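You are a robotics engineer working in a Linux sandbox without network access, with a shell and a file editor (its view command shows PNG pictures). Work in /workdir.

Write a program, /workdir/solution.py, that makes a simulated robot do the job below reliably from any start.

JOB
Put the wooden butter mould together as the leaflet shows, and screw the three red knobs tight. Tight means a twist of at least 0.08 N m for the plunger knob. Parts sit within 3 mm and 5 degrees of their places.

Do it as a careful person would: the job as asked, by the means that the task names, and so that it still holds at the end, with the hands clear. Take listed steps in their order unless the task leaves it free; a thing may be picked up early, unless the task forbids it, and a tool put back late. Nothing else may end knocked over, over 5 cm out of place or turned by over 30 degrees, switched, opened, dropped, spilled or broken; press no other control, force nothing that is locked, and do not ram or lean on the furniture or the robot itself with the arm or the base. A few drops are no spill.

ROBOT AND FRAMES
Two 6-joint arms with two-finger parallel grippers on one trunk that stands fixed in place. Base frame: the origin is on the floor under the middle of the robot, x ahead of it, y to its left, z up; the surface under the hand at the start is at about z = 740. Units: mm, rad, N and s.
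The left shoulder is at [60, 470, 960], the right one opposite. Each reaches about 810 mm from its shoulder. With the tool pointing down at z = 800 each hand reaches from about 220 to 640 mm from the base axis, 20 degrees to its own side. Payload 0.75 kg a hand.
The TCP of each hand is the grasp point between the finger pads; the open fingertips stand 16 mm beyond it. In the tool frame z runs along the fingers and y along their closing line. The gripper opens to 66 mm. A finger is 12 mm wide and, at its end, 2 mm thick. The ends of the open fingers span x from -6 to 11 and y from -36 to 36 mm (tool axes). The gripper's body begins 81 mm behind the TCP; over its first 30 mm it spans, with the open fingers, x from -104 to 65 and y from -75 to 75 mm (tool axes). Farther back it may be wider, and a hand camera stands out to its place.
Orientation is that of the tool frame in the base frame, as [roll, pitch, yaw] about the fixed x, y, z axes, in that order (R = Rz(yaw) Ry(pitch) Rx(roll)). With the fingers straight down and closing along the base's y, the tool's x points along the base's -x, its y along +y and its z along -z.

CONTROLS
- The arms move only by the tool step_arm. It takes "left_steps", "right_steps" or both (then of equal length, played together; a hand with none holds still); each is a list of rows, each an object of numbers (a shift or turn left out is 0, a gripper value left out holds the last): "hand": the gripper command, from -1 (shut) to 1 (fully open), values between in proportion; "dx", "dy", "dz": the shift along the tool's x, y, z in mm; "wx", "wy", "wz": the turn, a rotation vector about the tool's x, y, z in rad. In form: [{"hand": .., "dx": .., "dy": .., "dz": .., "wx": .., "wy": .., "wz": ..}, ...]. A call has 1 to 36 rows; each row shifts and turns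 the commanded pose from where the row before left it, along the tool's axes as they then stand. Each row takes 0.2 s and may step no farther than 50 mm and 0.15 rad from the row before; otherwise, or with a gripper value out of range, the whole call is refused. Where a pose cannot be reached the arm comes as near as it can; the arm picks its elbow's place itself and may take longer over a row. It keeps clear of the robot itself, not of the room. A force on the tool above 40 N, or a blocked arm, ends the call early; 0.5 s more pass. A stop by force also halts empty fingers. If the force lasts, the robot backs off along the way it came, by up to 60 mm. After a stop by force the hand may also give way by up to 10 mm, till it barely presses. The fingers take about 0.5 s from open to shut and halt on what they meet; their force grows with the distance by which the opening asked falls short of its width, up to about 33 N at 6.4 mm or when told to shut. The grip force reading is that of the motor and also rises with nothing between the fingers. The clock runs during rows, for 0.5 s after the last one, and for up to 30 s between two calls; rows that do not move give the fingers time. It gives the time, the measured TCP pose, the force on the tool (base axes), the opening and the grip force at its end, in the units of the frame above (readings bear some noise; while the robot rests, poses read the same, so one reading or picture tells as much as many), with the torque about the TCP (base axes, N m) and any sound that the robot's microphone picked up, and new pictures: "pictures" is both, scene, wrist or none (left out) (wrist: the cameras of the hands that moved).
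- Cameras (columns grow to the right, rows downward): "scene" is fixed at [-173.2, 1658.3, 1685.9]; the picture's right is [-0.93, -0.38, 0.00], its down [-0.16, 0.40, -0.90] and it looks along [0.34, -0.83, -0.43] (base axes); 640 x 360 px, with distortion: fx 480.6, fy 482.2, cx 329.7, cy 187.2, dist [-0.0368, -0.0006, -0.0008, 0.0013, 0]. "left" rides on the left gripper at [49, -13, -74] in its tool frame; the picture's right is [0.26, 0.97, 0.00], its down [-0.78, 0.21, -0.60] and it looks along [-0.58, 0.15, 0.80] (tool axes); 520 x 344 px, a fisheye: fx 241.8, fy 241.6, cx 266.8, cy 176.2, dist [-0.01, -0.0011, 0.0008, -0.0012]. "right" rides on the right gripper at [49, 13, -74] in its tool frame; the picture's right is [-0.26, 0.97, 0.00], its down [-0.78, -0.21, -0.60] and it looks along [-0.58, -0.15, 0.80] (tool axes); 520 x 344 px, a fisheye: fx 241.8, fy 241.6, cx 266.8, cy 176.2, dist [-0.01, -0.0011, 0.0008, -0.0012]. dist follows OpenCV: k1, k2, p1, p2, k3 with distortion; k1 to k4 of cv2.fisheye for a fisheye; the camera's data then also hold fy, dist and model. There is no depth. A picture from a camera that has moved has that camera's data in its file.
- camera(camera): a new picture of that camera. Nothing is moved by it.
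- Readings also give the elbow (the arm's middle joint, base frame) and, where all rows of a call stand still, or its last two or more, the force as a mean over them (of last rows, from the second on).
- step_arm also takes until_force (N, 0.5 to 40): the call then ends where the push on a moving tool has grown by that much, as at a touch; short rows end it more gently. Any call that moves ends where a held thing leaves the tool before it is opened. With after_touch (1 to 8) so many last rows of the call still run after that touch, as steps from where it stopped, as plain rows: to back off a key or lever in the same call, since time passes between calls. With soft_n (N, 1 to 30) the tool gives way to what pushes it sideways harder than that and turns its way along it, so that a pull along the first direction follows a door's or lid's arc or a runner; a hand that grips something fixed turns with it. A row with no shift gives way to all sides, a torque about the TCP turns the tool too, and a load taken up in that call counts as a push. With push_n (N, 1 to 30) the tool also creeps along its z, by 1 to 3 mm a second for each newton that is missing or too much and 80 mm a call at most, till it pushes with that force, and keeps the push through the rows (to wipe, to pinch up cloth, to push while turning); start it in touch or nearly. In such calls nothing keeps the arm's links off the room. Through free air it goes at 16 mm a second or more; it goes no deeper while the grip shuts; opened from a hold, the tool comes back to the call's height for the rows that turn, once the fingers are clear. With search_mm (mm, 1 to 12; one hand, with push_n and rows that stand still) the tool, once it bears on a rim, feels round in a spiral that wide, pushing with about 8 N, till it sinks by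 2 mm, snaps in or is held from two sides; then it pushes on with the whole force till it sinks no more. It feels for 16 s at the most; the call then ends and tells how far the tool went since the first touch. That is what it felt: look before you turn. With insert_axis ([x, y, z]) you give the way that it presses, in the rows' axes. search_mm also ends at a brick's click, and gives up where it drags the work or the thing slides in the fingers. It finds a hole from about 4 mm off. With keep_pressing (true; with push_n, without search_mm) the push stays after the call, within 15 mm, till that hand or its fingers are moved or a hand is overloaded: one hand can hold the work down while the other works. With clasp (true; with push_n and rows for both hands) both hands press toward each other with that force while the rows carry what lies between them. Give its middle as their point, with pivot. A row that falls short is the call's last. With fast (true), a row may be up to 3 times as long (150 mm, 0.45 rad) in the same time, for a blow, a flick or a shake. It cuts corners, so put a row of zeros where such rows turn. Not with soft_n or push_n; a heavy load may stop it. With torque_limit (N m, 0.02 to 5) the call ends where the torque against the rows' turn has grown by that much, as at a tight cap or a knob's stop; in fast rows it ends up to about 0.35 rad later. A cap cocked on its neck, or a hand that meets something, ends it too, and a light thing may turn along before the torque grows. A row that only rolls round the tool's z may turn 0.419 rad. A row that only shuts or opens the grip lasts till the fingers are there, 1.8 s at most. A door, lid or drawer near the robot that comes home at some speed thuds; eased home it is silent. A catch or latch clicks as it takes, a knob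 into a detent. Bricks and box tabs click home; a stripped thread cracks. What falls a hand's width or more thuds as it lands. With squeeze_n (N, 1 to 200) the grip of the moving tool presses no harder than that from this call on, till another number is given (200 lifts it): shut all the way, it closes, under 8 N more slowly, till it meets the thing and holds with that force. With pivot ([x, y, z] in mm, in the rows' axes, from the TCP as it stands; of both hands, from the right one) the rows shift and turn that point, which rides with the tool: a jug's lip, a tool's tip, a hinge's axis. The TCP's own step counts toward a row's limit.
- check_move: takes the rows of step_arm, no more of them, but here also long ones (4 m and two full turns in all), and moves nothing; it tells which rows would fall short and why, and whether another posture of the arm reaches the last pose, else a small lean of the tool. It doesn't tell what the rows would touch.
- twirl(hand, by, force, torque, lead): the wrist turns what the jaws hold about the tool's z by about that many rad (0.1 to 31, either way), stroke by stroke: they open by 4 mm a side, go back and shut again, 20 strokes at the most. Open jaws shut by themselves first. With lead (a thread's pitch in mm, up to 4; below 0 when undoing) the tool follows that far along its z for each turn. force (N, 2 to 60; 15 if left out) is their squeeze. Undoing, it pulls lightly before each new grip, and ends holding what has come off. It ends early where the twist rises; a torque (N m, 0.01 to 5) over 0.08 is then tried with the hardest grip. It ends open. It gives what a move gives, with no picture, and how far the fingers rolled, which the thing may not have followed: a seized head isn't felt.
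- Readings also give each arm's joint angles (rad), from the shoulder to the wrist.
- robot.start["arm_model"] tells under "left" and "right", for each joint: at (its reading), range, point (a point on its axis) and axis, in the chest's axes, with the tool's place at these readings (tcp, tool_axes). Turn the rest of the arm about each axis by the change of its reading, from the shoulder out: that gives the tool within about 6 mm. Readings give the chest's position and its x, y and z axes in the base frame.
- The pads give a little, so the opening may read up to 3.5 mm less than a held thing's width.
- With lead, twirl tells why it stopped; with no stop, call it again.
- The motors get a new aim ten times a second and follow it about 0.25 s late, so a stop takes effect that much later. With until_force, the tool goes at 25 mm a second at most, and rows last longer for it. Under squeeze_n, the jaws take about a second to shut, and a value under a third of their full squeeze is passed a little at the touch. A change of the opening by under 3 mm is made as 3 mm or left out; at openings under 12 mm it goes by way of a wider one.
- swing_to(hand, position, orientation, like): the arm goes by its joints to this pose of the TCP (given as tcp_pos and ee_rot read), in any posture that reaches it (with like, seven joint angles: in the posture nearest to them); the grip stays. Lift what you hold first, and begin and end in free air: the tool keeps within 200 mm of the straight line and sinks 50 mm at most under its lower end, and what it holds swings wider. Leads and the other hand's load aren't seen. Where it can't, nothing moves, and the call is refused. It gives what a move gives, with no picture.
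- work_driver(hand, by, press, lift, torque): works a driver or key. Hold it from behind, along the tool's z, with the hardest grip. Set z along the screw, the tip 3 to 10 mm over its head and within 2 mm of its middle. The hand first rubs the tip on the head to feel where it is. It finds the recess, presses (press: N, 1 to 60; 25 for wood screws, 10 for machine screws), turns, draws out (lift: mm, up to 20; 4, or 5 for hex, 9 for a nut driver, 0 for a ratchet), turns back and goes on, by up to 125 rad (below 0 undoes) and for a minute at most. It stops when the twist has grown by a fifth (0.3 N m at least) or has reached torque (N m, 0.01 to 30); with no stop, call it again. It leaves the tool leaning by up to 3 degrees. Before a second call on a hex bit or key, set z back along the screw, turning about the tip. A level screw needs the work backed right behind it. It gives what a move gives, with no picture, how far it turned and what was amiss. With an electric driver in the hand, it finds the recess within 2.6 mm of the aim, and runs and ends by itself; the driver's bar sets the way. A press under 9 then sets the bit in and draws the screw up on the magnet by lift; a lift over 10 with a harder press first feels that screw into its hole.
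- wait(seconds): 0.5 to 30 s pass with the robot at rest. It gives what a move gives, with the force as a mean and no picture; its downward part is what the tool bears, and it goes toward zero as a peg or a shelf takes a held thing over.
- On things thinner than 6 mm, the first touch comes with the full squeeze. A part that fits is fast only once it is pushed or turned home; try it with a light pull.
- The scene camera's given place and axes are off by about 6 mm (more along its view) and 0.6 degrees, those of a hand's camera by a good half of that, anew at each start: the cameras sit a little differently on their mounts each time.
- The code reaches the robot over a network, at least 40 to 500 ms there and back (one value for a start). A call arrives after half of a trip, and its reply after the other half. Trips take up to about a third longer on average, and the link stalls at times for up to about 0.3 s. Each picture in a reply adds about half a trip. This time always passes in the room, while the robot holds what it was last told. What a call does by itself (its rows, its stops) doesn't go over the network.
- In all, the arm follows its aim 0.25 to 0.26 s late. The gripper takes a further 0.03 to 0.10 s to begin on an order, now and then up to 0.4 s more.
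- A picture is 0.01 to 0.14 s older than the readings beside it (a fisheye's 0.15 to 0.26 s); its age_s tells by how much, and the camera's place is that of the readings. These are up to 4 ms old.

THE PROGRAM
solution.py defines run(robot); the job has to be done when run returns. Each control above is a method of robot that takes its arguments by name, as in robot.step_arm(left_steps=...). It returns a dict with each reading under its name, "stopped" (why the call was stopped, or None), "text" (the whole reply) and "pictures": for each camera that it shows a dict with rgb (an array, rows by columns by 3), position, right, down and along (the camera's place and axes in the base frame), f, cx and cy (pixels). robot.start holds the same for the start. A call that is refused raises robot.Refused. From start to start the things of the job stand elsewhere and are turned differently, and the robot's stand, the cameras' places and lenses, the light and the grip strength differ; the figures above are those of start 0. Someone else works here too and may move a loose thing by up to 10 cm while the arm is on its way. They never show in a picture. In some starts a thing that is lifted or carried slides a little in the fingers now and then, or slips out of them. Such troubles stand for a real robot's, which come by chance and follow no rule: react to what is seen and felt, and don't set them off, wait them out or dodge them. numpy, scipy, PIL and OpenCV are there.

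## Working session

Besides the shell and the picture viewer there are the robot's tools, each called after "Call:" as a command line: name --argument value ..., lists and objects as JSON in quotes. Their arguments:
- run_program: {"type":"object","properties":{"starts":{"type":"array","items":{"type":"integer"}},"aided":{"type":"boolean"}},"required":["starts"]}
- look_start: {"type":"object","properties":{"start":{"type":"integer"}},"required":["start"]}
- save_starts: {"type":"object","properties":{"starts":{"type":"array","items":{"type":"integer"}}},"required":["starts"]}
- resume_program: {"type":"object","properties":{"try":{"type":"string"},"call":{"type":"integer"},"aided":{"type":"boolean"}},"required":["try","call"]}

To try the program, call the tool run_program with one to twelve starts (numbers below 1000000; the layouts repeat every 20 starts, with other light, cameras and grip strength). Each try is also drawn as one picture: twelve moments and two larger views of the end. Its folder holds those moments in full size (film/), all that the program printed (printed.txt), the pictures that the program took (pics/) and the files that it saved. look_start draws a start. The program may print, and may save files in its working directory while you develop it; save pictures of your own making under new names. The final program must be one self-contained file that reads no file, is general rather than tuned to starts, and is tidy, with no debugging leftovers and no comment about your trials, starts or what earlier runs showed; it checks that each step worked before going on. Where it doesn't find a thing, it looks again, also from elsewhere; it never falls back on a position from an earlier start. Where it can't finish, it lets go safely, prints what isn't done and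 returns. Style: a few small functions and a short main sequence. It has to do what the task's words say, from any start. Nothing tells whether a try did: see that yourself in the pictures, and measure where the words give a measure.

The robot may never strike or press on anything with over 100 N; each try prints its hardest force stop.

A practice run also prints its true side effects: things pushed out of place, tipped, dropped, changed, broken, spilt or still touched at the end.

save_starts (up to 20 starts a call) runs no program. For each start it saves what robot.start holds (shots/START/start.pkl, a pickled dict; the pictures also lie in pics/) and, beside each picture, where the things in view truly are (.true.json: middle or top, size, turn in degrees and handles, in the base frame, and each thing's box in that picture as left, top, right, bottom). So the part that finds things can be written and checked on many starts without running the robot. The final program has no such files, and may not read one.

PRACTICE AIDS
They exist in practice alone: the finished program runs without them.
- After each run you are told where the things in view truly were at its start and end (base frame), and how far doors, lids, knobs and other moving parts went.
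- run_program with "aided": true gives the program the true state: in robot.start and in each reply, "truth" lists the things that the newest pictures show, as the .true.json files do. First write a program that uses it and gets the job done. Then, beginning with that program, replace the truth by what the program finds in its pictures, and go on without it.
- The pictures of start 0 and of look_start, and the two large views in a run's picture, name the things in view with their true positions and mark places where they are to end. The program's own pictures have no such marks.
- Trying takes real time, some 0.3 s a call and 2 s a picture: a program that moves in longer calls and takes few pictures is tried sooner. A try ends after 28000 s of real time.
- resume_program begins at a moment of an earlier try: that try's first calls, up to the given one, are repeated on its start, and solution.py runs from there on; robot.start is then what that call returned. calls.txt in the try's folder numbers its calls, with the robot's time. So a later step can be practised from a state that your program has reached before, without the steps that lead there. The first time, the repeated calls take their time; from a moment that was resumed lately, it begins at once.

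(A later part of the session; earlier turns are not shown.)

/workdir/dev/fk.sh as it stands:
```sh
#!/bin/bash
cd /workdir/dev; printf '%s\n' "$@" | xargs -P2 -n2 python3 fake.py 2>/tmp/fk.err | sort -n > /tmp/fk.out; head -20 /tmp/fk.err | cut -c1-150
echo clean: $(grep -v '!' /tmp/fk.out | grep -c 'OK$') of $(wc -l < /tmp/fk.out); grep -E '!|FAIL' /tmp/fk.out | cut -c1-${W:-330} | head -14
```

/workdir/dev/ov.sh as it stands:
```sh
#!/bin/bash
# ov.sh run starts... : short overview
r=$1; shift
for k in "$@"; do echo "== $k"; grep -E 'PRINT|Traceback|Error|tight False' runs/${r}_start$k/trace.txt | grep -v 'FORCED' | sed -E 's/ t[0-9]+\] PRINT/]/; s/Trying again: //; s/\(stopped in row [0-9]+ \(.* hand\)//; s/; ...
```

```bash
cd /workdir; awk 'length>120' src/*.py; wc -l src/*.py; cat src/build.sh; ls runs | tail -5; grep -n "def creep" -A45 src/p3_arm.py
```

```text
   91 src/p1_geometry.py
  191 src/p2_shapes.py
  218 src/p3_arm.py
  192 src/p4_vision.py
  403 src/p5_scene.py
  162 src/p6_plan.py
  255 src/p7_act.py
  302 src/p8_job.py
 1814 total
#!/bin/sh
cd /workdir; cat src/p[1-9]*.py > dev/prog.py
if [ "$1" = final ]; then cp dev/prog.py solution.py; else cat dev/prog.py dev/hooks.py > solution.py; fi
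python3 -c "import sys;sys.dont_write_bytecode=True;import solution" && wc -l dev/prog.py
031_start50
031_start51
031_start52
031_start903
031_start911
163:    def creep(self, tip, step, way):
164-        """Move a frame on the tool by a short step. Shoulder and elbow only turn as they would along the way."""
165-        heading = np.sign(self.joints_for(at(*way) @ self.tool) - self.joints)
166-        if self.joints[1] > SHOULDER_END - 0.005:
167-            heading[2] = max(heading[1:3])
168-        kept = inverse(inv(self.shoulder) @ self.aim) - self.joints
169-        lead = np.where(STICKY & (heading != self.heading), lead_for(self.joints, heading), kept)
170-        nudged = np.array([self.tool_for(self.joints + nudge, self.errors) for nudge in 1e-6 * np.eye(6)])
171-        weights = np.diag([1, 1, 1, 60, 60, 60.0])
172-        weights[:3, :3] -= 0.6 * np.outer(way, way)
173-        bounds = [np.where(STICKY & (heading == -sign), 0.0, sign) for sign in (-1, 1)]
174-        bounds[1][1] *= max(1e-6, SHOULDER_END - self.joints[1])
175-        change = lsq_linear(weights @ gap(self.tool @ tip, nudged @ tip).T / 1e-6, weights @ step, bounds, "bvls").x
176-        self.heading = heading
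177-        self.drive([self.joints + lead + change], stride=9)
178-
179-    def rise(self, height):
180-        self.follow(self.path([self.tool, at(z=height) @ self.tool], 14))
181-
182-    def relax(self, keep=0.0):
183-        """Stop pressing on whatever the tool touches, or keep only this share of the push."""
184-        self.heading = np.zeros(6)
185-        easy = self.joints + lead_for(self.joints, self.heading)
186-        self.drive([easy + keep * (inverse(inv(self.shoulder) @ self.aim) - easy)])
187-
188-    def renew_aim(self):
189-        """In free air, give the motors a known aim; stops and long runs of rows leave it uncertain."""
190-        self.aim = self.shoulder @ forward(self.joints + lead_for(self.joints, self.heading))
191-        angles = Rotation.from_matrix(self.aim[:3, :3]).as_euler("xyz")
192-        with suppress(Mishap):
193-            self.call("swing_to", hand=self.name, position=self.aim[:3, 3].tolist(), orientation=angles.tolist(),
194-                      like=self.angles)
195-
196-    def open_to(self, opening):
197-        self.send([{"hand": opening / 33 - 1}, {"dz": 0.0}])
198-
199-    def shut_on(self, width, squeeze=200):
200-        """Shut the fingers. Tells whether they met a thing of this width."""
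201-        self.send([{"hand": -1.0}, {"dz": 0.0}], squeeze_n=squeeze)
202-        return -4.5 < self.opening - width < 2.5
203-
204-    def roll(self, angle, **options):
205-        """Roll the wrist to this angle. Tells whether a rising twist stopped it."""
206-        change = angle - self.joints[5]
207-        count = int(abs(change) / 0.3) + 1
208-        self.aim = self.aim @ at(yaw=change)
```

```bash
cd /workdir; src/build.sh; timeout 570 dev/fk.sh 0 1 2 3 4 5 6 7 8 9 10 11 12 13 14 15 16 17 18 19 2>&1 | tail -30 | cut -c1-200
```

```text
1814 dev/prog.py
clean: 20 of 20
```

```bash
cd /workdir; rm -rf /tmp/src_032; cp -r src /tmp/src_032
```

```text
(no output)
```

Call:
run_program --starts '[24,51,911,53,54,55,56,57,58,59,60,61]' --aided true

```text
start 24: the program ran to its end; ended at 1602 s after 1201 calls; force stops 0; side effects: none; picture: runs/032_start24/film.png
truly, at the start (base frame, mm): mould base middle [404.0, 17.0, 751.0], turned -15.0 degrees; mould side middle [450.0, 398.0, 776.0], turned -90.0 degrees; mould side middle [492.0, 398.0, 776.0], turned -90.0 degrees; mould divider middle [329.0, -217.0, 772.0], turned -86.0 degrees; mould divider middle [373.0, -214.0, 772.0], turned -86.0 degrees; mould end middle [417.0, -211.0, 788.0], turned -86.0 degrees; mould end middle [461.0, -208.0, 788.0], turned -86.0 degrees; butter plunger middle [595.0, 565.0, 785.0], turned -72.0 degrees; butter plunger middle [645.0, -24.0, 785.0], turned -17.0 degrees; butter plunger middle [760.0, 430.0, 785.0], turned 135.0 degrees; mould yoke middle [480.0, 205.0, 746.0], turned 10.0 degrees; plunger knob middle [552.0, -355.0, 753.0], turned -15.0 degrees; plunger knob middle [656.0, -321.0, 753.0], turned 113.0 degrees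; plunger knob middle [565.0, -162.0, 753.0], turned 39.0 degrees; short draining rack middle [395.0, -213.0, 750.0], turned -86.0 degrees
truly, at the end (base frame, mm): mould base middle [355.0, -22.0, 751.0], turned -16.0 degrees; mould side middle [347.0, -53.0, 784.0], turned 164.0 degrees; mould side middle [364.0, 8.0, 784.0], turned -16.0 degrees; mould divider middle [325.0, -14.0, 788.0], turned -106.0 degrees; mould divider middle [386.0, -31.0, 788.0], turned -106.0 degrees; mould end middle [267.0, 3.0, 803.0], turned -106.0 degrees; mould end middle [446.0, -48.0, 803.0], turned -106.0 degrees; butter plunger middle [297.0, -5.0, 808.0], turned -106.0 degrees; butter plunger middle [356.0, -22.0, 808.0], turned 71.0 degrees; butter plunger middle [416.0, -39.0, 808.0], turned 72.0 degrees; mould yoke middle [356.0, -22.0, 832.0], turned 164.0 degrees; plunger knob middle [297.0, -5.0, 855.0], turned 34.0 degrees; plunger knob middle [356.0, -22.0, 855.0], turned 145.0 degrees; plunger knob middle [416.0, -39.0, 855.0], turned 83.0 degrees; long draining rack middle [471.0, 398.0, 750.0], turned -90.0 degrees; short draining rack middle [395.0, -213.0, 750.0], turned -86.0 degrees

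start 51: the program ran to its end; ended at 1593 s after 1212 calls; force stops 0; side effects: none; picture: runs/032_start51/film.png
truly, at the start (base frame, mm): mould base middle [399.0, -85.0, 751.0], turned -170.0 degrees; mould side middle [459.0, 260.0, 776.0], turned -90.0 degrees; mould side middle [501.0, 260.0, 776.0], turned -90.0 degrees; mould divider middle [484.0, -271.0, 772.0], turned -91.0 degrees; mould divider middle [528.0, -272.0, 772.0], turned -91.0 degrees; mould end middle [572.0, -273.0, 788.0], turned -91.0 degrees; mould end middle [616.0, -274.0, 788.0], turned -91.0 degrees; butter plunger middle [284.0, 70.0, 785.0], turned 1.0 degrees; butter plunger middle [612.0, 135.0, 785.0], turned -123.0 degrees; butter plunger middle [652.0, 303.0, 785.0], turned -55.0 degrees; mould yoke middle [602.0, -41.0, 746.0], turned -82.0 degrees; plunger knob middle [572.0, -408.0, 753.0], turned 166.0 degrees; plunger knob middle [369.0, -397.0, 753.0], turned -154.0 degrees; plunger knob middle [674.0, -294.0, 753.0], turned 128.0 degrees; long draining rack middle [480.0, 260.0, 750.0], turned -90.0 degrees; short draining rack middle [550.0, -272.0, 750.0], turned -91.0 degrees
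truly, at the end (base frame, mm): mould base middle [339.0, -32.0, 751.0], turned -173.0 degrees; mould side middle [335.0, -1.0, 784.0], turned 7.0 degrees; mould side middle [342.0, -63.0, 784.0], turned 7.0 degrees; mould divider middle [370.0, -29.0, 787.0], turned -83.0 degrees; mould divider middle [307.0, -36.0, 788.0], turned -84.0 degrees; mould end middle [431.0, -22.0, 803.0], turned 96.0 degrees; mould end middle [246.0, -43.0, 803.0], turned -83.0 degrees; butter plunger middle [400.0, -24.0, 808.0], turned -84.0 degrees; butter plunger middle [338.0, -32.0, 808.0], turned -176.0 degrees; butter plunger middle [276.0, -38.0, 808.0], turned 97.0 degrees; mould yoke middle [338.0, -32.0, 832.0], turned 6.0 degrees; plunger knob middle [276.0, -38.0, 855.0], turned -134.0 degrees; plunger knob middle [400.0, -24.0, 855.0], turned -110.0 degrees; plunger knob middle [338.0, -32.0, 855.0], turned -170.0 degrees; long draining rack middle [480.0, 260.0, 750.0], turned -90.0 degrees; short draining rack middle [547.0, -272.0, 750.0], turned -91.0 degrees

start 911: the program ran to its end; ended at 2315 s after 1440 calls; force stops 0; side effects: none; picture: runs/032_start911/film.png
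truly, at the start (base frame, mm): mould base middle [399.0, -85.0, 751.0], turned -170.0 degrees; mould side middle [459.0, 260.0, 776.0], turned -90.0 degrees; mould side middle [501.0, 260.0, 776.0], turned -90.0 degrees; mould divider middle [484.0, -271.0, 772.0], turned -91.0 degrees; mould divider middle [528.0, -272.0, 772.0], turned -91.0 degrees; mould end middle [572.0, -273.0, 788.0], turned -91.0 degrees; mould end middle [616.0, -274.0, 788.0], turned -91.0 degrees; butter plunger middle [284.0, 70.0, 785.0], turned 1.0 degrees; butter plunger middle [612.0, 135.0, 785.0], turned -123.0 degrees; butter plunger middle [652.0, 303.0, 785.0], turned -55.0 degrees; mould yoke middle [602.0, -41.0, 746.0], turned -82.0 degrees; plunger knob middle [572.0, -408.0, 753.0], turned 166.0 degrees; plunger knob middle [369.0, -397.0, 753.0], turned -154.0 degrees; plunger knob middle [674.0, -294.0, 753.0], turned 128.0 degrees; long draining rack middle [480.0, 260.0, 750.0], turned -90.0 degrees; short draining rack middle [550.0, -272.0, 750.0], turned -91.0 degrees
truly, at the end (base frame, mm): mould base middle [337.0, -32.0, 751.0], turned -175.0 degrees; mould side middle [335.0, -1.0, 784.0], turned -175.0 degrees; mould side middle [340.0, -63.0, 784.0], turned -175.0 degrees; mould divider middle [368.0, -29.0, 787.0], turned 95.0 degrees; mould divider middle [307.0, -35.0, 787.0], turned -85.0 degrees; mould end middle [245.0, -41.0, 803.0], turned -85.0 degrees; mould end middle [430.0, -23.0, 803.0], turned 95.0 degrees; butter plunger middle [203.0, 80.0, 756.0], turned 159.0 degrees; butter plunger middle [612.0, 135.0, 785.0], turned -123.0 degrees; butter plunger middle [388.0, 71.0, 795.0], turned 43.0 degrees; mould yoke middle [602.0, -41.0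, 746.0], turned -82.0 degrees; plunger knob middle [572.0, -408.0, 753.0], turned 166.0 degrees; plunger knob middle [369.0, -397.0, 753.0], turned -154.0 degrees; plunger knob middle [674.0, -294.0, 753.0], turned 128.0 degrees; long draining rack middle [477.0, 260.0, 750.0], turned -90.0 degrees; short draining rack middle [548.0, -272.0, 750.0], turned -91.0 degrees

start 53: the program ran to its end; ended at 1847 s after 1301 calls; force stops 0; side effects: none; picture: runs/032_start53/film.png
truly, at the start (base frame, mm): mould base middle [416.0, 64.0, 751.0], turned 130.0 degrees; mould side middle [487.0, 365.0, 776.0], turned -94.0 degrees; mould side middle [529.0, 362.0, 776.0], turned -94.0 degrees; mould divider middle [380.0, -181.0, 772.0], turned -92.0 degrees; mould divider middle [424.0, -183.0, 772.0], turned -92.0 degrees; mould end middle [468.0, -184.0, 788.0], turned -92.0 degrees; mould end middle [512.0, -186.0, 788.0], turned -92.0 degrees; butter plunger middle [776.0, 367.0, 785.0], turned -169.0 degrees; butter plunger middle [392.0, 428.0, 785.0], turned 6.0 degrees; butter plunger middle [634.0, 313.0, 785.0], turned 175.0 degrees; mould yoke middle [625.0, 40.0, 746.0], turned -98.0 degrees; plunger knob middle [619.0, -248.0, 753.0], turned -95.0 degrees; plunger knob middle [467.0, -432.0, 753.0], turned 121.0 degrees; plunger knob middle [275.0, -232.0, 753.0], turned 46.0 degrees; short draining rack middle [446.0, -184.0, 750.0], turned -92.0 degrees; long draining rack middle [508.0, 363.0, 750.0], turned -94.0 degrees
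truly, at the end (base frame, mm): mould base middle [270.0, -9.0, 751.0], turned 95.0 degrees; mould side middle [302.0, -6.0, 784.0], turned -85.0 degrees; mould side middle [239.0, -11.0, 784.0], turned -85.0 degrees; mould divider middle [273.0, -40.0, 788.0], turned -176.0 degrees; mould divider middle [268.0, 23.0, 788.0], turned -176.0 degrees; mould end middle [278.0, -101.0, 803.0], turned -175.0 degrees; mould end middle [263.0, 84.0, 803.0], turned -175.0 degrees; butter plunger middle [270.0, -8.0, 808.0], turned -179.0 degrees; mould yoke middle [270.0, -8.0, 832.0], turned -85.0 degrees; plunger knob middle [270.0, -8.0, 855.0], turned -39.0 degrees; plunger knob middle [265.0, 54.0, 855.0], turned 169.0 degrees; plunger knob middle [275.0, -70.0, 855.0], turned 88.0 degrees; long draining rack middle [508.0, 363.0, 750.0], turned -94.0 degrees; short draining rack middle [445.0, -184.0, 750.0], turned -92.0 degrees

start 54: the program ran to its end; ended at 1895 s after 1203 calls; force stops 0; side effects: none; picture: runs/032_start54/film.png
truly, at the start (base frame, mm): mould base middle [415.0, 37.0, 751.0], turned 176.0 degrees; mould side middle [322.0, 399.0, 776.0], turned -79.0 degrees; mould side middle [363.0, 407.0, 776.0], turned -79.0 degrees; mould divider middle [383.0, -167.0, 772.0], turned -93.0 degrees; mould divider middle [427.0, -169.0, 772.0], turned -93.0 degrees; mould end middle [471.0, -172.0, 788.0], turned -93.0 degrees; mould end middle [515.0, -174.0, 788.0], turned -93.0 degrees; butter plunger middle [518.0, 604.0, 785.0], turned 174.0 degrees; butter plunger middle [651.0, 375.0, 785.0], turned 155.0 degrees; butter plunger middle [657.0, 142.0, 785.0], turned -124.0 degrees; mould yoke middle [356.0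, 193.0, 746.0], turned -2.0 degrees; plunger knob middle [720.0, -223.0, 753.0], turned -90.0 degrees; plunger knob middle [590.0, -318.0, 753.0], turned 110.0 degrees; plunger knob middle [651.0, -145.0, 753.0], turned -133.0 degrees; short draining rack middle [449.0, -170.0, 750.0], turned -93.0 degrees; long draining rack middle [343.0, 403.0, 750.0], turned -79.0 degrees
truly, at the end (base frame, mm): mould base middle [331.0, -13.0, 751.0], turned 175.0 degrees; mould side middle [334.0, 19.0, 784.0], turned -5.0 degrees; mould side middle [329.0, -44.0, 784.0], turned -5.0 degrees; mould divider middle [363.0, -15.0, 788.0], turned -95.0 degrees; mould divider middle [300.0, -10.0, 788.0], turned -95.0 degrees; mould end middle [425.0, -20.0, 803.0], turned 85.0 degrees; mould end middle [239.0, -5.0, 803.0], turned -95.0 degrees; butter plunger middle [393.0, -17.0, 808.0], turned -4.0 degrees; butter plunger middle [270.0, -8.0, 808.0], turned -6.0 degrees; butter plunger middle [332.0, -13.0, 808.0], turned 172.0 degrees; mould yoke middle [331.0, -13.0, 832.0], turned -5.0 degrees; plunger knob middle [332.0, -13.0, 855.0], turned 1.0 degrees; plunger knob middle [393.0, -17.0, 855.0], turned 134.0 degrees; plunger knob middle [270.0, -8.0, 855.0], turned -13.0 degrees; long draining rack middle [343.0, 403.0, 750.0], turned -79.0 degrees; short draining rack middle [449.0, -170.0, 750.0], turned -93.0 degrees

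start 55: the program ran to its end; ended at 1775 s after 1199 calls; force stops 0; side effects: none; picture: runs/032_start55/film.png
truly, at the start (base frame, mm): mould base middle [511.0, 38.0, 751.0], turned -90.0 degrees; mould side middle [367.0, 383.0, 776.0], turned -114.0 degrees; mould side middle [405.0, 366.0, 776.0], turned -114.0 degrees; mould divider middle [537.0, -226.0, 772.0], turned -79.0 degrees; mould divider middle [580.0, -218.0, 772.0], turned -79.0 degrees; mould end middle [623.0, -209.0, 788.0], turned -79.0 degrees; mould end middle [667.0, -201.0, 788.0], turned -79.0 degrees; butter plunger middle [595.0, 415.0, 785.0], turned 85.0 degrees; butter plunger middle [682.0, 371.0, 785.0], turned -40.0 degrees; butter plunger middle [331.0, 36.0, 785.0], turned -30.0 degrees; mould yoke middle [663.0, 82.0, 746.0], turned -98.0 degrees; plunger knob middle [394.0, -146.0, 753.0], turned -13.0 degrees; plunger knob middle [423.0, -229.0, 753.0], turned 97.0 degrees; plunger knob middle [364.0, -333.0, 753.0], turned -72.0 degrees; long draining rack middle [386.0, 375.0, 750.0], turned -114.0 degrees; short draining rack middle [602.0, -214.0, 750.0], turned -79.0 degrees
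truly, at the end (base frame, mm): mould base middle [271.0, -5.0, 751.0], turned -92.0 degrees; mould side middle [303.0, -6.0, 784.0], turned 88.0 degrees; mould side middle [240.0, -3.0, 784.0], turned 88.0 degrees; mould divider middle [270.0, -36.0, 788.0], turned 178.0 degrees; mould divider middle [272.0, 27.0, 788.0], turned 178.0 degrees; mould end middle [268.0, -98.0, 803.0], turned -2.0 degrees; mould end middle [275.0, 88.0, 803.0], turned -2.0 degrees; butter plunger middle [273.0, 58.0, 808.0], turned -3.0 degrees; butter plunger middle [271.0, -4.0, 808.0], turned -96.0 degrees; mould yoke middle [271.0, -5.0, 832.0], turned -92.0 degrees; plunger knob middle [271.0, -4.0, 855.0], turned -50.0 degrees; plunger knob middle [273.0, 58.0, 855.0], turned 133.0 degrees; plunger knob middle [269.0, -67.0, 855.0], turned -62.0 degrees; long draining rack middle [387.0, 374.0, 750.0], turned -114.0 degrees

start 56: the program ran to its end; ended at 1860 s after 1335 calls; force stops 0; side effects: none; picture: runs/032_start56/film.png
truly, at the start (base frame, mm): mould base middle [516.0, 41.0, 751.0], turned -88.0 degrees; mould side middle [356.0, 356.0, 776.0], turned -67.0 degrees; mould side middle [395.0, 372.0, 776.0], turned -67.0 degrees; mould divider middle [420.0, -243.0, 772.0], turned -82.0 degrees; mould divider middle [464.0, -237.0, 772.0], turned -82.0 degrees; mould end middle [507.0, -231.0, 788.0], turned -82.0 degrees; mould end middle [551.0, -225.0, 788.0], turned -82.0 degrees; butter plunger middle [607.0, 346.0, 785.0], turned 158.0 degrees; butter plunger middle [597.0, 441.0, 785.0], turned 29.0 degrees; butter plunger middle [681.0, 249.0, 785.0], turned -81.0 degrees; mould yoke middle [639.0, 69.0, 746.0], turned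 -93.0 degrees; plunger knob middle [620.0, -271.0, 753.0], turned 11.0 degrees; plunger knob middle [329.0, 48.0, 753.0], turned -28.0 degrees; plunger knob middle [584.0, -393.0, 753.0], turned -1.0 degrees; short draining rack middle [485.0, -234.0, 750.0], turned -82.0 degrees; long draining rack middle [376.0, 364.0, 750.0], turned -67.0 degrees
truly, at the end (base frame, mm): mould base middle [300.0, -26.0, 751.0], turned -88.0 degrees; mould side middle [332.0, -23.0, 784.0], turned -88.0 degrees; mould side middle [269.0, -26.0, 784.0], turned -88.0 degrees; mould divider middle [302.0, -56.0, 788.0], turned -178.0 degrees; mould divider middle [299.0, 7.0, 788.0], turned -178.0 degrees; mould end middle [304.0, -118.0, 803.0], turned -178.0 degrees; mould end middle [296.0, 68.0, 803.0], turned -178.0 degrees; butter plunger middle [298.0, 37.0, 808.0], turned 91.0 degrees; butter plunger middle [300.0, -25.0, 808.0], turned -91.0 degrees; mould yoke middle [300.0, -25.0, 832.0], turned -87.0 degrees; plunger knob middle [300.0, -25.0, 855.0], turned 45.0 degrees; plunger knob middle [303.0, -88.0, 855.0], turned -78.0 degrees; plunger knob middle [298.0, 37.0, 855.0], turned 55.0 degrees; long draining rack middle [376.0, 364.0, 750.0], turned -67.0 degrees; short draining rack middle [484.0, -235.0, 750.0], turned -82.0 degrees

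start 57: the program ran to its end; ended at 1794 s after 1240 calls; force stops 0; side effects: none; picture: runs/032_start57/film.png
truly, at the start (base frame, mm): mould base middle [390.0, 47.0, 751.0], turned -85.0 degrees; mould side middle [414.0, 401.0, 776.0], turned -118.0 degrees; mould side middle [451.0, 381.0, 776.0], turned -118.0 degrees; mould divider middle [410.0, -217.0, 772.0], turned -101.0 degrees; mould divider middle [453.0, -226.0, 772.0], turned -101.0 degrees; mould end middle [496.0, -234.0, 788.0], turned -101.0 degrees; mould end middle [540.0, -242.0, 788.0], turned -101.0 degrees; butter plunger middle [603.0, 279.0, 785.0], turned 167.0 degrees; butter plunger middle [687.0, 417.0, 785.0], turned 48.0 degrees; butter plunger middle [568.0, 205.0, 785.0], turned 175.0 degrees; mould yoke middle [593.0, 40.0, 746.0], turned 49.0 degrees; plunger knob middle [642.0, -348.0, 753.0], turned 111.0 degrees; plunger knob middle [638.0, -153.0, 753.0], turned 79.0 degrees; plunger knob middle [520.0, -366.0, 753.0], turned -153.0 degrees; short draining rack middle [475.0, -230.0, 750.0], turned -101.0 degrees
truly, at the end (base frame, mm): mould base middle [293.0, -18.0, 751.0], turned -84.0 degrees; mould side middle [261.0, -21.0, 784.0], turned 96.0 degrees; mould side middle [324.0, -15.0, 784.0], turned 96.0 degrees; mould divider middle [290.0, 13.0, 787.0], turned -175.0 degrees; mould divider middle [296.0, -49.0, 788.0], turned -175.0 degrees; mould end middle [284.0, 74.0, 803.0], turned 5.0 degrees; mould end middle [302.0, -111.0, 803.0], turned -175.0 degrees; butter plunger middle [299.0, -80.0, 808.0], turned 95.0 degrees; butter plunger middle [293.0, -18.0, 808.0], turned 2.0 degrees; butter plunger middle [287.0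, 43.0, 808.0], turned -174.0 degrees; mould yoke middle [292.0, -19.0, 832.0], turned -85.0 degrees; plunger knob middle [299.0, -80.0, 855.0], turned 159.0 degrees; plunger knob middle [293.0, -18.0, 855.0], turned 89.0 degrees; plunger knob middle [287.0, 43.0, 855.0], turned -160.0 degrees; long draining rack middle [433.0, 391.0, 750.0], turned -118.0 degrees; short draining rack middle [475.0, -230.0, 750.0], turned -101.0 degrees

start 58: the program ran to its end; ended at 1906 s after 1487 calls; force stops 0; side effects: none; picture: runs/032_start58/film.png
truly, at the start (base frame, mm): mould base middle [511.0, 47.0, 751.0], turned -91.0 degrees; mould side middle [503.0, 376.0, 776.0], turned -92.0 degrees; mould side middle [545.0, 375.0, 776.0], turned -92.0 degrees; mould divider middle [539.0, -187.0, 772.0], turned -99.0 degrees; mould divider middle [582.0, -194.0, 772.0], turned -99.0 degrees; mould end middle [626.0, -200.0, 788.0], turned -99.0 degrees; mould end middle [669.0, -207.0, 788.0], turned -99.0 degrees; butter plunger middle [622.0, 464.0, 785.0], turned 80.0 degrees; butter plunger middle [245.0, 135.0, 785.0], turned -69.0 degrees; butter plunger middle [332.0, 65.0, 785.0], turned -55.0 degrees; mould yoke middle [659.0, 133.0, 746.0], turned -82.0 degrees; plunger knob middle [437.0, -451.0, 753.0], turned -74.0 degrees; plunger knob middle [322.0, -36.0, 753.0], turned -175.0 degrees; plunger knob middle [468.0, -188.0, 753.0], turned 110.0 degrees; short draining rack middle [604.0, -197.0, 750.0], turned -99.0 degrees; long draining rack middle [524.0, 375.0, 750.0], turned -92.0 degrees
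truly, at the end (base frame, mm): mould base middle [332.0, -33.0, 751.0], turned -76.0 degrees; mould side middle [362.0, -25.0, 784.0], turned -76.0 degrees; mould side middle [301.0, -40.0, 784.0], turned -76.0 degrees; mould divider middle [340.0, -63.0, 787.0], turned -166.0 degrees; mould divider middle [324.0, -2.0, 788.0], turned -166.0 degrees; mould end middle [355.0, -123.0, 803.0], turned -166.0 degrees; mould end middle [309.0, 57.0, 803.0], turned 14.0 degrees; butter plunger middle [332.0, -32.0, 808.0], turned 11.0 degrees; butter plunger middle [317.0, 28.0, 808.0], turned -76.0 degrees; butter plunger middle [348.0, -92.0, 808.0], turned -77.0 degrees; mould yoke middle [332.0, -33.0, 832.0], turned -76.0 degrees; plunger knob middle [317.0, 28.0, 855.0], turned -10.0 degrees; plunger knob middle [348.0, -92.0, 855.0], turned -146.0 degrees; plunger knob middle [332.0, -32.0, 855.0], turned -122.0 degrees; long draining rack middle [523.0, 376.0, 750.0], turned -92.0 degrees

start 59: the program ran to its end; ended at 2062 s after 1346 calls; force stops 0; side effects: none; picture: runs/032_start59/film.png
truly, at the start (base frame, mm): mould base middle [418.0, 61.0, 751.0], turned -4.0 degrees; mould side middle [358.0, 318.0, 776.0], turned -75.0 degrees; mould side middle [399.0, 329.0, 776.0], turned -75.0 degrees; mould divider middle [554.0, -194.0, 772.0], turned -90.0 degrees; mould divider middle [598.0, -194.0, 772.0], turned -90.0 degrees; mould end middle [642.0, -193.0, 788.0], turned -90.0 degrees; mould end middle [686.0, -193.0, 788.0], turned -90.0 degrees; butter plunger middle [639.0, 397.0, 785.0], turned -57.0 degrees; butter plunger middle [682.0, 551.0, 785.0], turned 166.0 degrees; butter plunger middle [669.0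, 301.0, 785.0], turned -131.0 degrees; mould yoke middle [650.0, 113.0, 746.0], turned 108.0 degrees; plunger knob middle [450.0, -305.0, 753.0], turned 156.0 degrees; plunger knob middle [318.0, -233.0, 753.0], turned -170.0 degrees
truly, at the end (base frame, mm): mould base middle [350.0, -30.0, 751.0], turned -8.0 degrees; mould side middle [355.0, 1.0, 784.0], turned -8.0 degrees; mould side middle [346.0, -61.0, 784.0], turned 172.0 degrees; mould divider middle [382.0, -35.0, 787.0], turned -99.0 degrees; mould divider middle [320.0, -25.0, 788.0], turned 81.0 degrees; mould end middle [443.0, -44.0, 803.0], turned -98.0 degrees; mould end middle [259.0, -16.0, 803.0], turned -98.0 degrees; butter plunger middle [413.0, -39.0, 808.0], turned -98.0 degrees; butter plunger middle [290.0, -20.0, 808.0], turned 171.0 degrees; butter plunger middle [351.0, -30.0, 808.0], turned 169.0 degrees; mould yoke middle [351.0, -30.0, 832.0], turned 172.0 degrees; plunger knob middle [413.0, -39.0, 855.0], turned -76.0 degrees; plunger knob middle [290.0, -20.0, 855.0], turned -175.0 degrees; long draining rack middle [378.0, 324.0, 750.0], turned -75.0 degrees

start 60: the program ran to its end; ended at 1956 s after 1448 calls; force stops 0; side effects: none; picture: runs/032_start60/film.png
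truly, at the start (base frame, mm): mould base middle [441.0, 52.0, 751.0], turned -115.0 degrees; mould side middle [506.0, 407.0, 776.0], turned -92.0 degrees; mould side middle [548.0, 406.0, 776.0], turned -92.0 degrees; mould divider middle [454.0, -195.0, 772.0], turned -90.0 degrees; mould divider middle [498.0, -195.0, 772.0], turned -90.0 degrees; mould end middle [542.0, -195.0, 788.0], turned -90.0 degrees; mould end middle [586.0, -195.0, 788.0], turned -90.0 degrees; butter plunger middle [776.0, 238.0, 785.0], turned 130.0 degrees; butter plunger middle [744.0, 402.0, 785.0], turned 43.0 degrees; butter plunger middle [265.0, 278.0, 785.0], turned 157.0 degrees; mould yoke middle [636.0, 101.0, 746.0], turned 80.0 degrees; plunger knob middle [325.0, -223.0, 753.0], turned 53.0 degrees; plunger knob middle [404.0, -339.0, 753.0], turned 37.0 degrees; plunger knob middle [654.0, -72.0, 753.0], turned 169.0 degrees; short draining rack middle [520.0, -195.0, 750.0], turned -90.0 degrees
truly, at the end (base frame, mm): mould base middle [310.0, -35.0, 751.0], turned -117.0 degrees; mould side middle [339.0, -48.0, 784.0], turned -117.0 degrees; mould side middle [283.0, -20.0, 784.0], turned -117.0 degrees; mould divider middle [297.0, -62.0, 788.0], turned 153.0 degrees; mould divider middle [325.0, -6.0, 788.0], turned 153.0 degrees; mould end middle [269.0, -117.0, 803.0], turned 153.0 degrees; mould end middle [353.0, 49.0, 803.0], turned -27.0 degrees; butter plunger middle [311.0, -34.0, 808.0], turned 150.0 degrees; butter plunger middle [339.0, 22.0, 808.0], turned -27.0 degrees; butter plunger middle [283.0, -89.0, 808.0], turned 153.0 degrees; mould yoke middle [310.0, -34.0, 832.0], turned 63.0 degrees; plunger knob middle [283.0, -89.0, 855.0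], turned 26.0 degrees; plunger knob middle [339.0, 22.0, 855.0], turned 86.0 degrees; plunger knob middle [311.0, -34.0, 855.0], turned -106.0 degrees; long draining rack middle [525.0, 407.0, 750.0], turned -92.0 degrees; short draining rack middle [520.0, -195.0, 750.0], turned -90.0 degrees

start 61: the program ran to its end; ended at 1655 s after 1151 calls; force stops 0; side effects: none; picture: runs/032_start61/film.png
truly, at the start (base frame, mm): mould base middle [404.0, 88.0, 751.0], turned -24.0 degrees; mould side middle [425.0, 371.0, 776.0], turned -117.0 degrees; mould side middle [462.0, 352.0, 776.0], turned -117.0 degrees; mould divider middle [457.0, -169.0, 772.0], turned -89.0 degrees; mould divider middle [501.0, -169.0, 772.0], turned -89.0 degrees; mould end middle [545.0, -168.0, 788.0], turned -89.0 degrees; mould end middle [589.0, -168.0, 788.0], turned -89.0 degrees; butter plunger middle [691.0, 351.0, 785.0], turned 68.0 degrees; butter plunger middle [722.0, 510.0, 785.0], turned 131.0 degrees; butter plunger middle [652.0, 225.0, 785.0], turned -8.0 degrees; mould yoke middle [631.0, 36.0, 746.0], turned -73.0 degrees; plunger knob middle [358.0, -231.0, 753.0], turned 153.0 degrees; plunger knob middle [636.0, -361.0, 753.0], turned 78.0 degrees; plunger knob middle [717.0, -157.0, 753.0], turned 147.0 degrees; short draining rack middle [523.0, -168.0, 750.0], turned -89.0 degrees; long draining rack middle [444.0, 361.0, 750.0], turned -117.0 degrees
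truly, at the end (base frame, mm): mould base middle [334.0, -18.0, 751.0], turned -1.0 degrees; mould side middle [334.0, -49.0, 784.0], turned 179.0 degrees; mould side middle [335.0, 14.0, 784.0], turned 179.0 degrees; mould divider middle [303.0, -17.0, 787.0], turned -91.0 degrees; mould divider middle [366.0, -18.0, 788.0], turned -91.0 degrees; mould end middle [241.0, -16.0, 803.0], turned -91.0 degrees; mould end middle [428.0, -19.0, 803.0], turned -91.0 degrees; butter plunger middle [397.0, -18.0, 808.0], turned -1.0 degrees; butter plunger middle [334.0, -18.0, 808.0], turned 86.0 degrees; butter plunger middle [273.0, -16.0, 808.0], turned -1.0 degrees; mould yoke middle [334.0, -18.0, 832.0], turned -1.0 degrees; plunger knob middle [273.0, -16.0, 855.0], turned 172.0 degrees; plunger knob middle [397.0, -18.0, 855.0], turned 121.0 degrees; plunger knob middle [334.0, -18.0, 855.0], turned -90.0 degrees; long draining rack middle [443.0, 361.0, 750.0], turned -117.0 degrees
```

```bash
cd /workdir; dev/ov.sh 032 24 51 911 53 54 55 56 57 58 59 60 61 2>&1 | cut -c1-220 | head -120
```

```text
== 24
[1197] The mould is together and its knobs are tight. 
== 51
[1208] The mould is together and its knobs are tight. 
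== 911
[288] the side does not go in. [1006] the end is not where it was. [1435] Stopped, as the plunger cannot be found.  
== 53
[98] the base is not where it was. [1297] The mould is together and its knobs are tight. 
== 54
[1199] The mould is together and its knobs are tight. 
== 55
[130] the base is not where it was. [226] the left arm stopped : the held thing left the tool [1195] The mould is together and its knobs are tight. 
== 56
[447] the right arm stopped : the held thing left the tool [1145] the knob sits askew in the fingers. [1331] The mould is together and its knobs are tight. 
== 57
[1236] The mould is together and its knobs are tight. 
== 58
[1297] the knob sits askew in the fingers. [1483] The mould is together and its knobs are tight. 
== 59
[94] the knob is not where it was. [486] the right arm stopped : the held thing left the tool [1342] The mould is together and its knobs are tight. 
== 60
[170] the base is not where it was. [915] the knob sits askew in the fingers. [1444] The mould is together and its knobs are tight. 
== 61
[463] the plunger is not where it was. [1147] The mould is together and its knobs are tight. 
```

```bash
cd /workdir; cat dev/hooks.py | head -120; ls runs/032_start911 | grep -v ov_ | head -40
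```

```text
# ---- development hooks (never part of the final program)
import pickle as _pk, time as _tm, traceback as _tb, sys as _sys
np.set_printoptions(precision=2, suppress=True, linewidth=200)
_F = None
def _say(*a):
    if _F: print(f"[{len(_R.log)-1} t{_R.time:.0f}]", *a, file=_F, flush=True)
class _Rec:
    def __init__(s, robot):
        s.r = robot; s.start = robot.start; s.Refused = robot.Refused; s.time = 0; s.truth = []; s.old = []
        s.log = [('start', {}, s.start)]
        if robot.start['time'] > 0: _resume(s, open('/workdir/dev/replay.txt').read().strip())
    def __getattr__(s, name):
        def call(**kw):
            r = getattr(s.r, name)(**kw)
            s.log.append((name, kw, r)); s.time = r.get('time', s.time); s.last = r
            if r.get('truth'): s.truth = r['truth']
            odd = [l for l in r['text'].split('\n') if l and not l.startswith(('stops so', 'time', 'left_', 'right_', 'chest', 'head')) and 'joints allow' not in l]
            if odd and not kw.get('pictures') or r['stopped']: _say('   TEXT', name, r['stopped'], odd)
            return r
        return call
def _resume(rec, f):
    class U(_pk.Unpickler):
        def persistent_load(s, n): return rec if n == 'robot' else globals()[n]
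    scene = U(open(f, 'rb')).load()[0]; rec.log *= int(f.split('snap_')[1][:4]) + 1; g = globals()
    for t in scene.things + scene.fixtures:
        n = Thing(t.name, t.local); t.__dict__ = {**n.__dict__, **t.__dict__, 'shape': n.shape, 'boxes': n.boxes, 'extent': n.extent}
    Scene.__init__ = lambda s, robot: s.__dict__.update({'impasses': 0, **scene.__dict__})
    g['find_camera'] = g['survey'] = lambda *a: True; rec.start = {**rec.start, 'pictures': dict(left=0, right=0)}
    if n := sum(t.support is scene.base for t in scene.things): g['draw_base_near'] = g['survey']; g['_SKIP'] = n; del LEAFLET[:n]
_SKIP = 0
def _deg(g): return g * [1, 1, 1, 57.3, 57.3, 57.3]
def _wrap(name, before=None, after=None):
    f = globals()[name]
    def g(*a, **k):
        if before: _say(name, before(*a, **k))
        r = f(*a, **k)
        if after: after(r, *a, **k)
        return r
    globals()[name] = g
_q = [None]
def _overlay(scene, view):
    im = cv2.resize(np.asarray(view.lens['rgb'])[..., ::-1], None, fx=2, fy=2, interpolation=cv2.INTER_CUBIC)
    for t in scene.things:
        for x, y in (view.pixels(apply(t.pose, visible_edges(view, t, scene.things)[:, 0])) + .5) * 2 - .5: cv2.circle(im, (int(x * 8), int(y * 8)), 9, (0, 255, 0) if t.hand else (255, 255, 0), -1, cv2.LINE_AA, 3)
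    im = im[::-1, ::-1].copy(); cv2.putText(im, str(len(_R.log) - 1), (10, 40), 0, 1.2, (255, 255, 255), 2); cv2.imwrite(f'ov_{len(_R.log)-1:04d}.jpg', im)
_measure = Scene.measure
def _m(scene, view, thing, *a, **k):
    _q[0] = None; p = thing.local; r = _measure(scene, view, thing, *a, **k)
    if _q[0] and scene.table_colour and len(scene.fixtures) > 1: _say('     m', thing.name, bool(r), np.array(_q[0]), _deg(gap(p, thing.local)))
    return r
Scene.measure = _m
_wrap('credible', after=lambda r, *a: _q.__setitem__(0, a))
_wrap('check_standing', after=lambda r, scene, view, *a: _overlay(scene, view))
_wrap('check_held', after=lambda r, scene, view, *a: _overlay(scene, view))
_wrap('look', after=lambda view, scene, arm: (_overlay(scene, view), _say('  look', arm.name, [t.name for t in scene.things if t.lost])))
_wrap('take', lambda s, m: (m.thing.name, m.arm.name, m.thing.pose[:3, 3], 'tilt', round(57.3 * tilt(m.thing.pose @ m.grip)), 'goal', m.goal[:3, 3]),
      lambda r, s, m: _say('  took', m.arm.opening, _deg(gap(pose(), m.thing.local @ m.grip))))
_wrap('locate', lambda s, t: t.name, lambda r, s, t: _say('  located', t.name, _deg(gap(pose(), t.pose))))
_wrap('release', lambda s, t: t.name)
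_wrap('sits', after=lambda r, s, t, seat, *a: norm(t.pose[:2, 3] - s.things[0].pose[:2, 3]) < 110 and _say('  sits', t.name, r, _deg(gap(seat.place, inv(s.named('base')[0].pose) @ t.pose)), _deg(gap(nearest(seat_poses(s, seat), t.pose), t.pose))))
_wrap('map_table', after=lambda r, s, v: _say('map', [(t.name, t.pose[:2, 3].round().tolist()) for t in s.things + s.fixtures if not t.support], 'lost', [t.name for t in s.things if t.lost]))
class _P(_pk.Pickler):
    def persistent_id(s, o): return o.__name__ if isinstance(o, type) and globals().get(o.__name__) is o and o.__module__ == Scene.__module__ else 'robot' if isinstance(o, _Rec) else None
View.__getstate__ = lambda v: {k: x for k, x in v.__dict__.items() if k in ('arm', 'joints', 'lens', 'free')}
def _snap(tag, *a):
    if _F: _P(open(f'snap_{len(_R.log)-1:04d}_{tag}.pkl', 'wb')).dump((*a, _R.truth))
_wrap('identify', lambda s, v, t: (_snap('id_' + t.name, s, v, t), t.name)[1], lambda r, s, v, t: _say('  identified', r))
_wrap('advance', lambda s, seat: (_snap('adv', s, _SKIP + [x is seat for x in LEAFLET].index(True)), seat.kind)[1])
_wrap('tighten', after=lambda r, *a: _say('tight', r))
_tw = Arm.mean_twist
Arm.mean_twist = lambda arm, n: (lambda t: (_say('  twist', round(t, 3)), t)[1])(_tw(arm, n))
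_ease, _creep, _cur = ease, Arm.creep, []
def ease(arm, tip, goal, *a, **k):
    _cur[:] = [tip, goal]; n = len(_R.log)
    try: r = _ease(arm, tip, goal, *a, **k); _say('  eased' if r < 2.2 else '  BLOCKED', round(r, 1), 'in', len(_R.log) - n, 'Fz', arm.bearing, _deg(gap(goal, arm.tool @ tip))); return r
    finally: _cur.clear()
def _f(arm, tip, step, way):
    goal = _cur[1] if _cur else moved(arm.tool @ tip, step); _creep(arm, tip, step, way)
    _say('       l', _deg(gap(goal, arm.tool @ tip)), 'Fz', arm.bearing, 'lead', (1e3 * (inverse(inv(arm.shoulder) @ arm.aim) - arm.joints)).round())
Arm.creep = _f
_take, _dropped = take, set()
def take(scene, move):
    import os
    _take(scene, move)
    if 900 <= _K % 1000 < 1000 and move.pinch.lifts and move.thing not in _dropped:
        _dropped.add(move.thing); h = _G.uniform(55, 100); arm = move.arm
        if _G.random() < .3:
            c = crossing(scene, arm, at(z=30) @ move.goal @ move.grip); p = arm.path(c); h = c[0][2, 3] - arm.tool[2, 3]; arm.rise(h); arm.follow(p[:_G.integers(len(p)) + 1]); h = -h
        else: arm.rise(h)
        arm.open_to(min(66, move.pinch.width + 7)); arm.shut_on(0); arm.lose_aim(); raise Mishap(f'FORCED DROP {h:.0f}')
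_K = int(__import__('os').getcwd().split('start')[-1]) if 'start' in __import__('os').getcwd() else 0
_G = np.random.default_rng(_K)
if 1900 <= _K < 2000:
    LEAFLET[:] = [s._replace() for s in LEAFLET[-3:] * 3]; _n = [0]
    def advance(scene, seat):
        knob = scene.named('knob')[_n[0] % 3]; _snap('adv', scene, 12); _dropped.update(t for t in scene.things if t is not knob)
        if move := plan_seat(scene, knob, holds_on(scene, knob), seat):
            if knob in _dropped: _n[0] += 1; _dropped.clear(); print('RECOVERED'); return True
            take(scene, move)
        if not prepare(scene, [knob], seat):
            knob.lost, scene.impasses = True, scene.impasses + 1; print('IMPASSE')
            if scene.impasses > 3: _n[0] += 1; _dropped.clear(); scene.impasses = 0; return True
_persist = persist
def persist(scene, step):
    n = len(_R.log)
    def limited(scene):
        if len(_R.log) > n + 550: raise Unfinished('DEV LIMIT')
        return step(scene)
    _persist(scene, limited)
_run = run
def run(robot):
    global _R, _F
    _R = _Rec(robot); _F = open('trace.txt', 'w'); t0 = _tm.process_time(); _say(__import__('os').getcwd())
    globals()['print'] = lambda *a, **k: __import__('builtins').print(*a, **k) if k else (_say('PRINT', *a), None)[1]
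    try: _run(_R); _say('END')
    except Exception: _say(_tb.format_exc())
    finally: _say('cpu', _tm.process_time() - t0); _pk.dump(_R.log, open('log.pkl', 'wb'))
calls.txt
film
film.png
log.pkl
pics
printed.txt
snap_0132_adv.pkl
snap_0132_id_base.pkl
snap_0183_adv.pkl
snap_0183_id_side.pkl
snap_0230_adv.pkl
snap_0230_id_side.pkl
snap_0323_id_base.pkl
snap_0345_adv.pkl
snap_0345_id_side.pkl
snap_0395_adv.pkl
snap_0427_adv.pkl
snap_0472_adv.pkl
snap_0522_adv.pkl
snap_0522_id_divider.pkl
snap_0570_adv.pkl
snap_0570_id_divider.pkl
snap_0618_adv.pkl
snap_0669_adv.pkl
snap_0669_id_divider.pkl
snap_0701_adv.pkl
snap_0744_adv.pkl
snap_0790_adv.pkl
snap_0790_id_end.pkl
snap_0836_id_end.pkl
snap_0855_id_knob.pkl
snap_0873_adv.pkl
snap_0904_adv.pkl
snap_0951_adv.pkl
snap_1000_adv.pkl
snap_1000_id_end.pkl
snap_1025_adv.pkl
snap_1025_id_end.pkl
snap_1057_adv.pkl
snap_1100_adv.pkl
```

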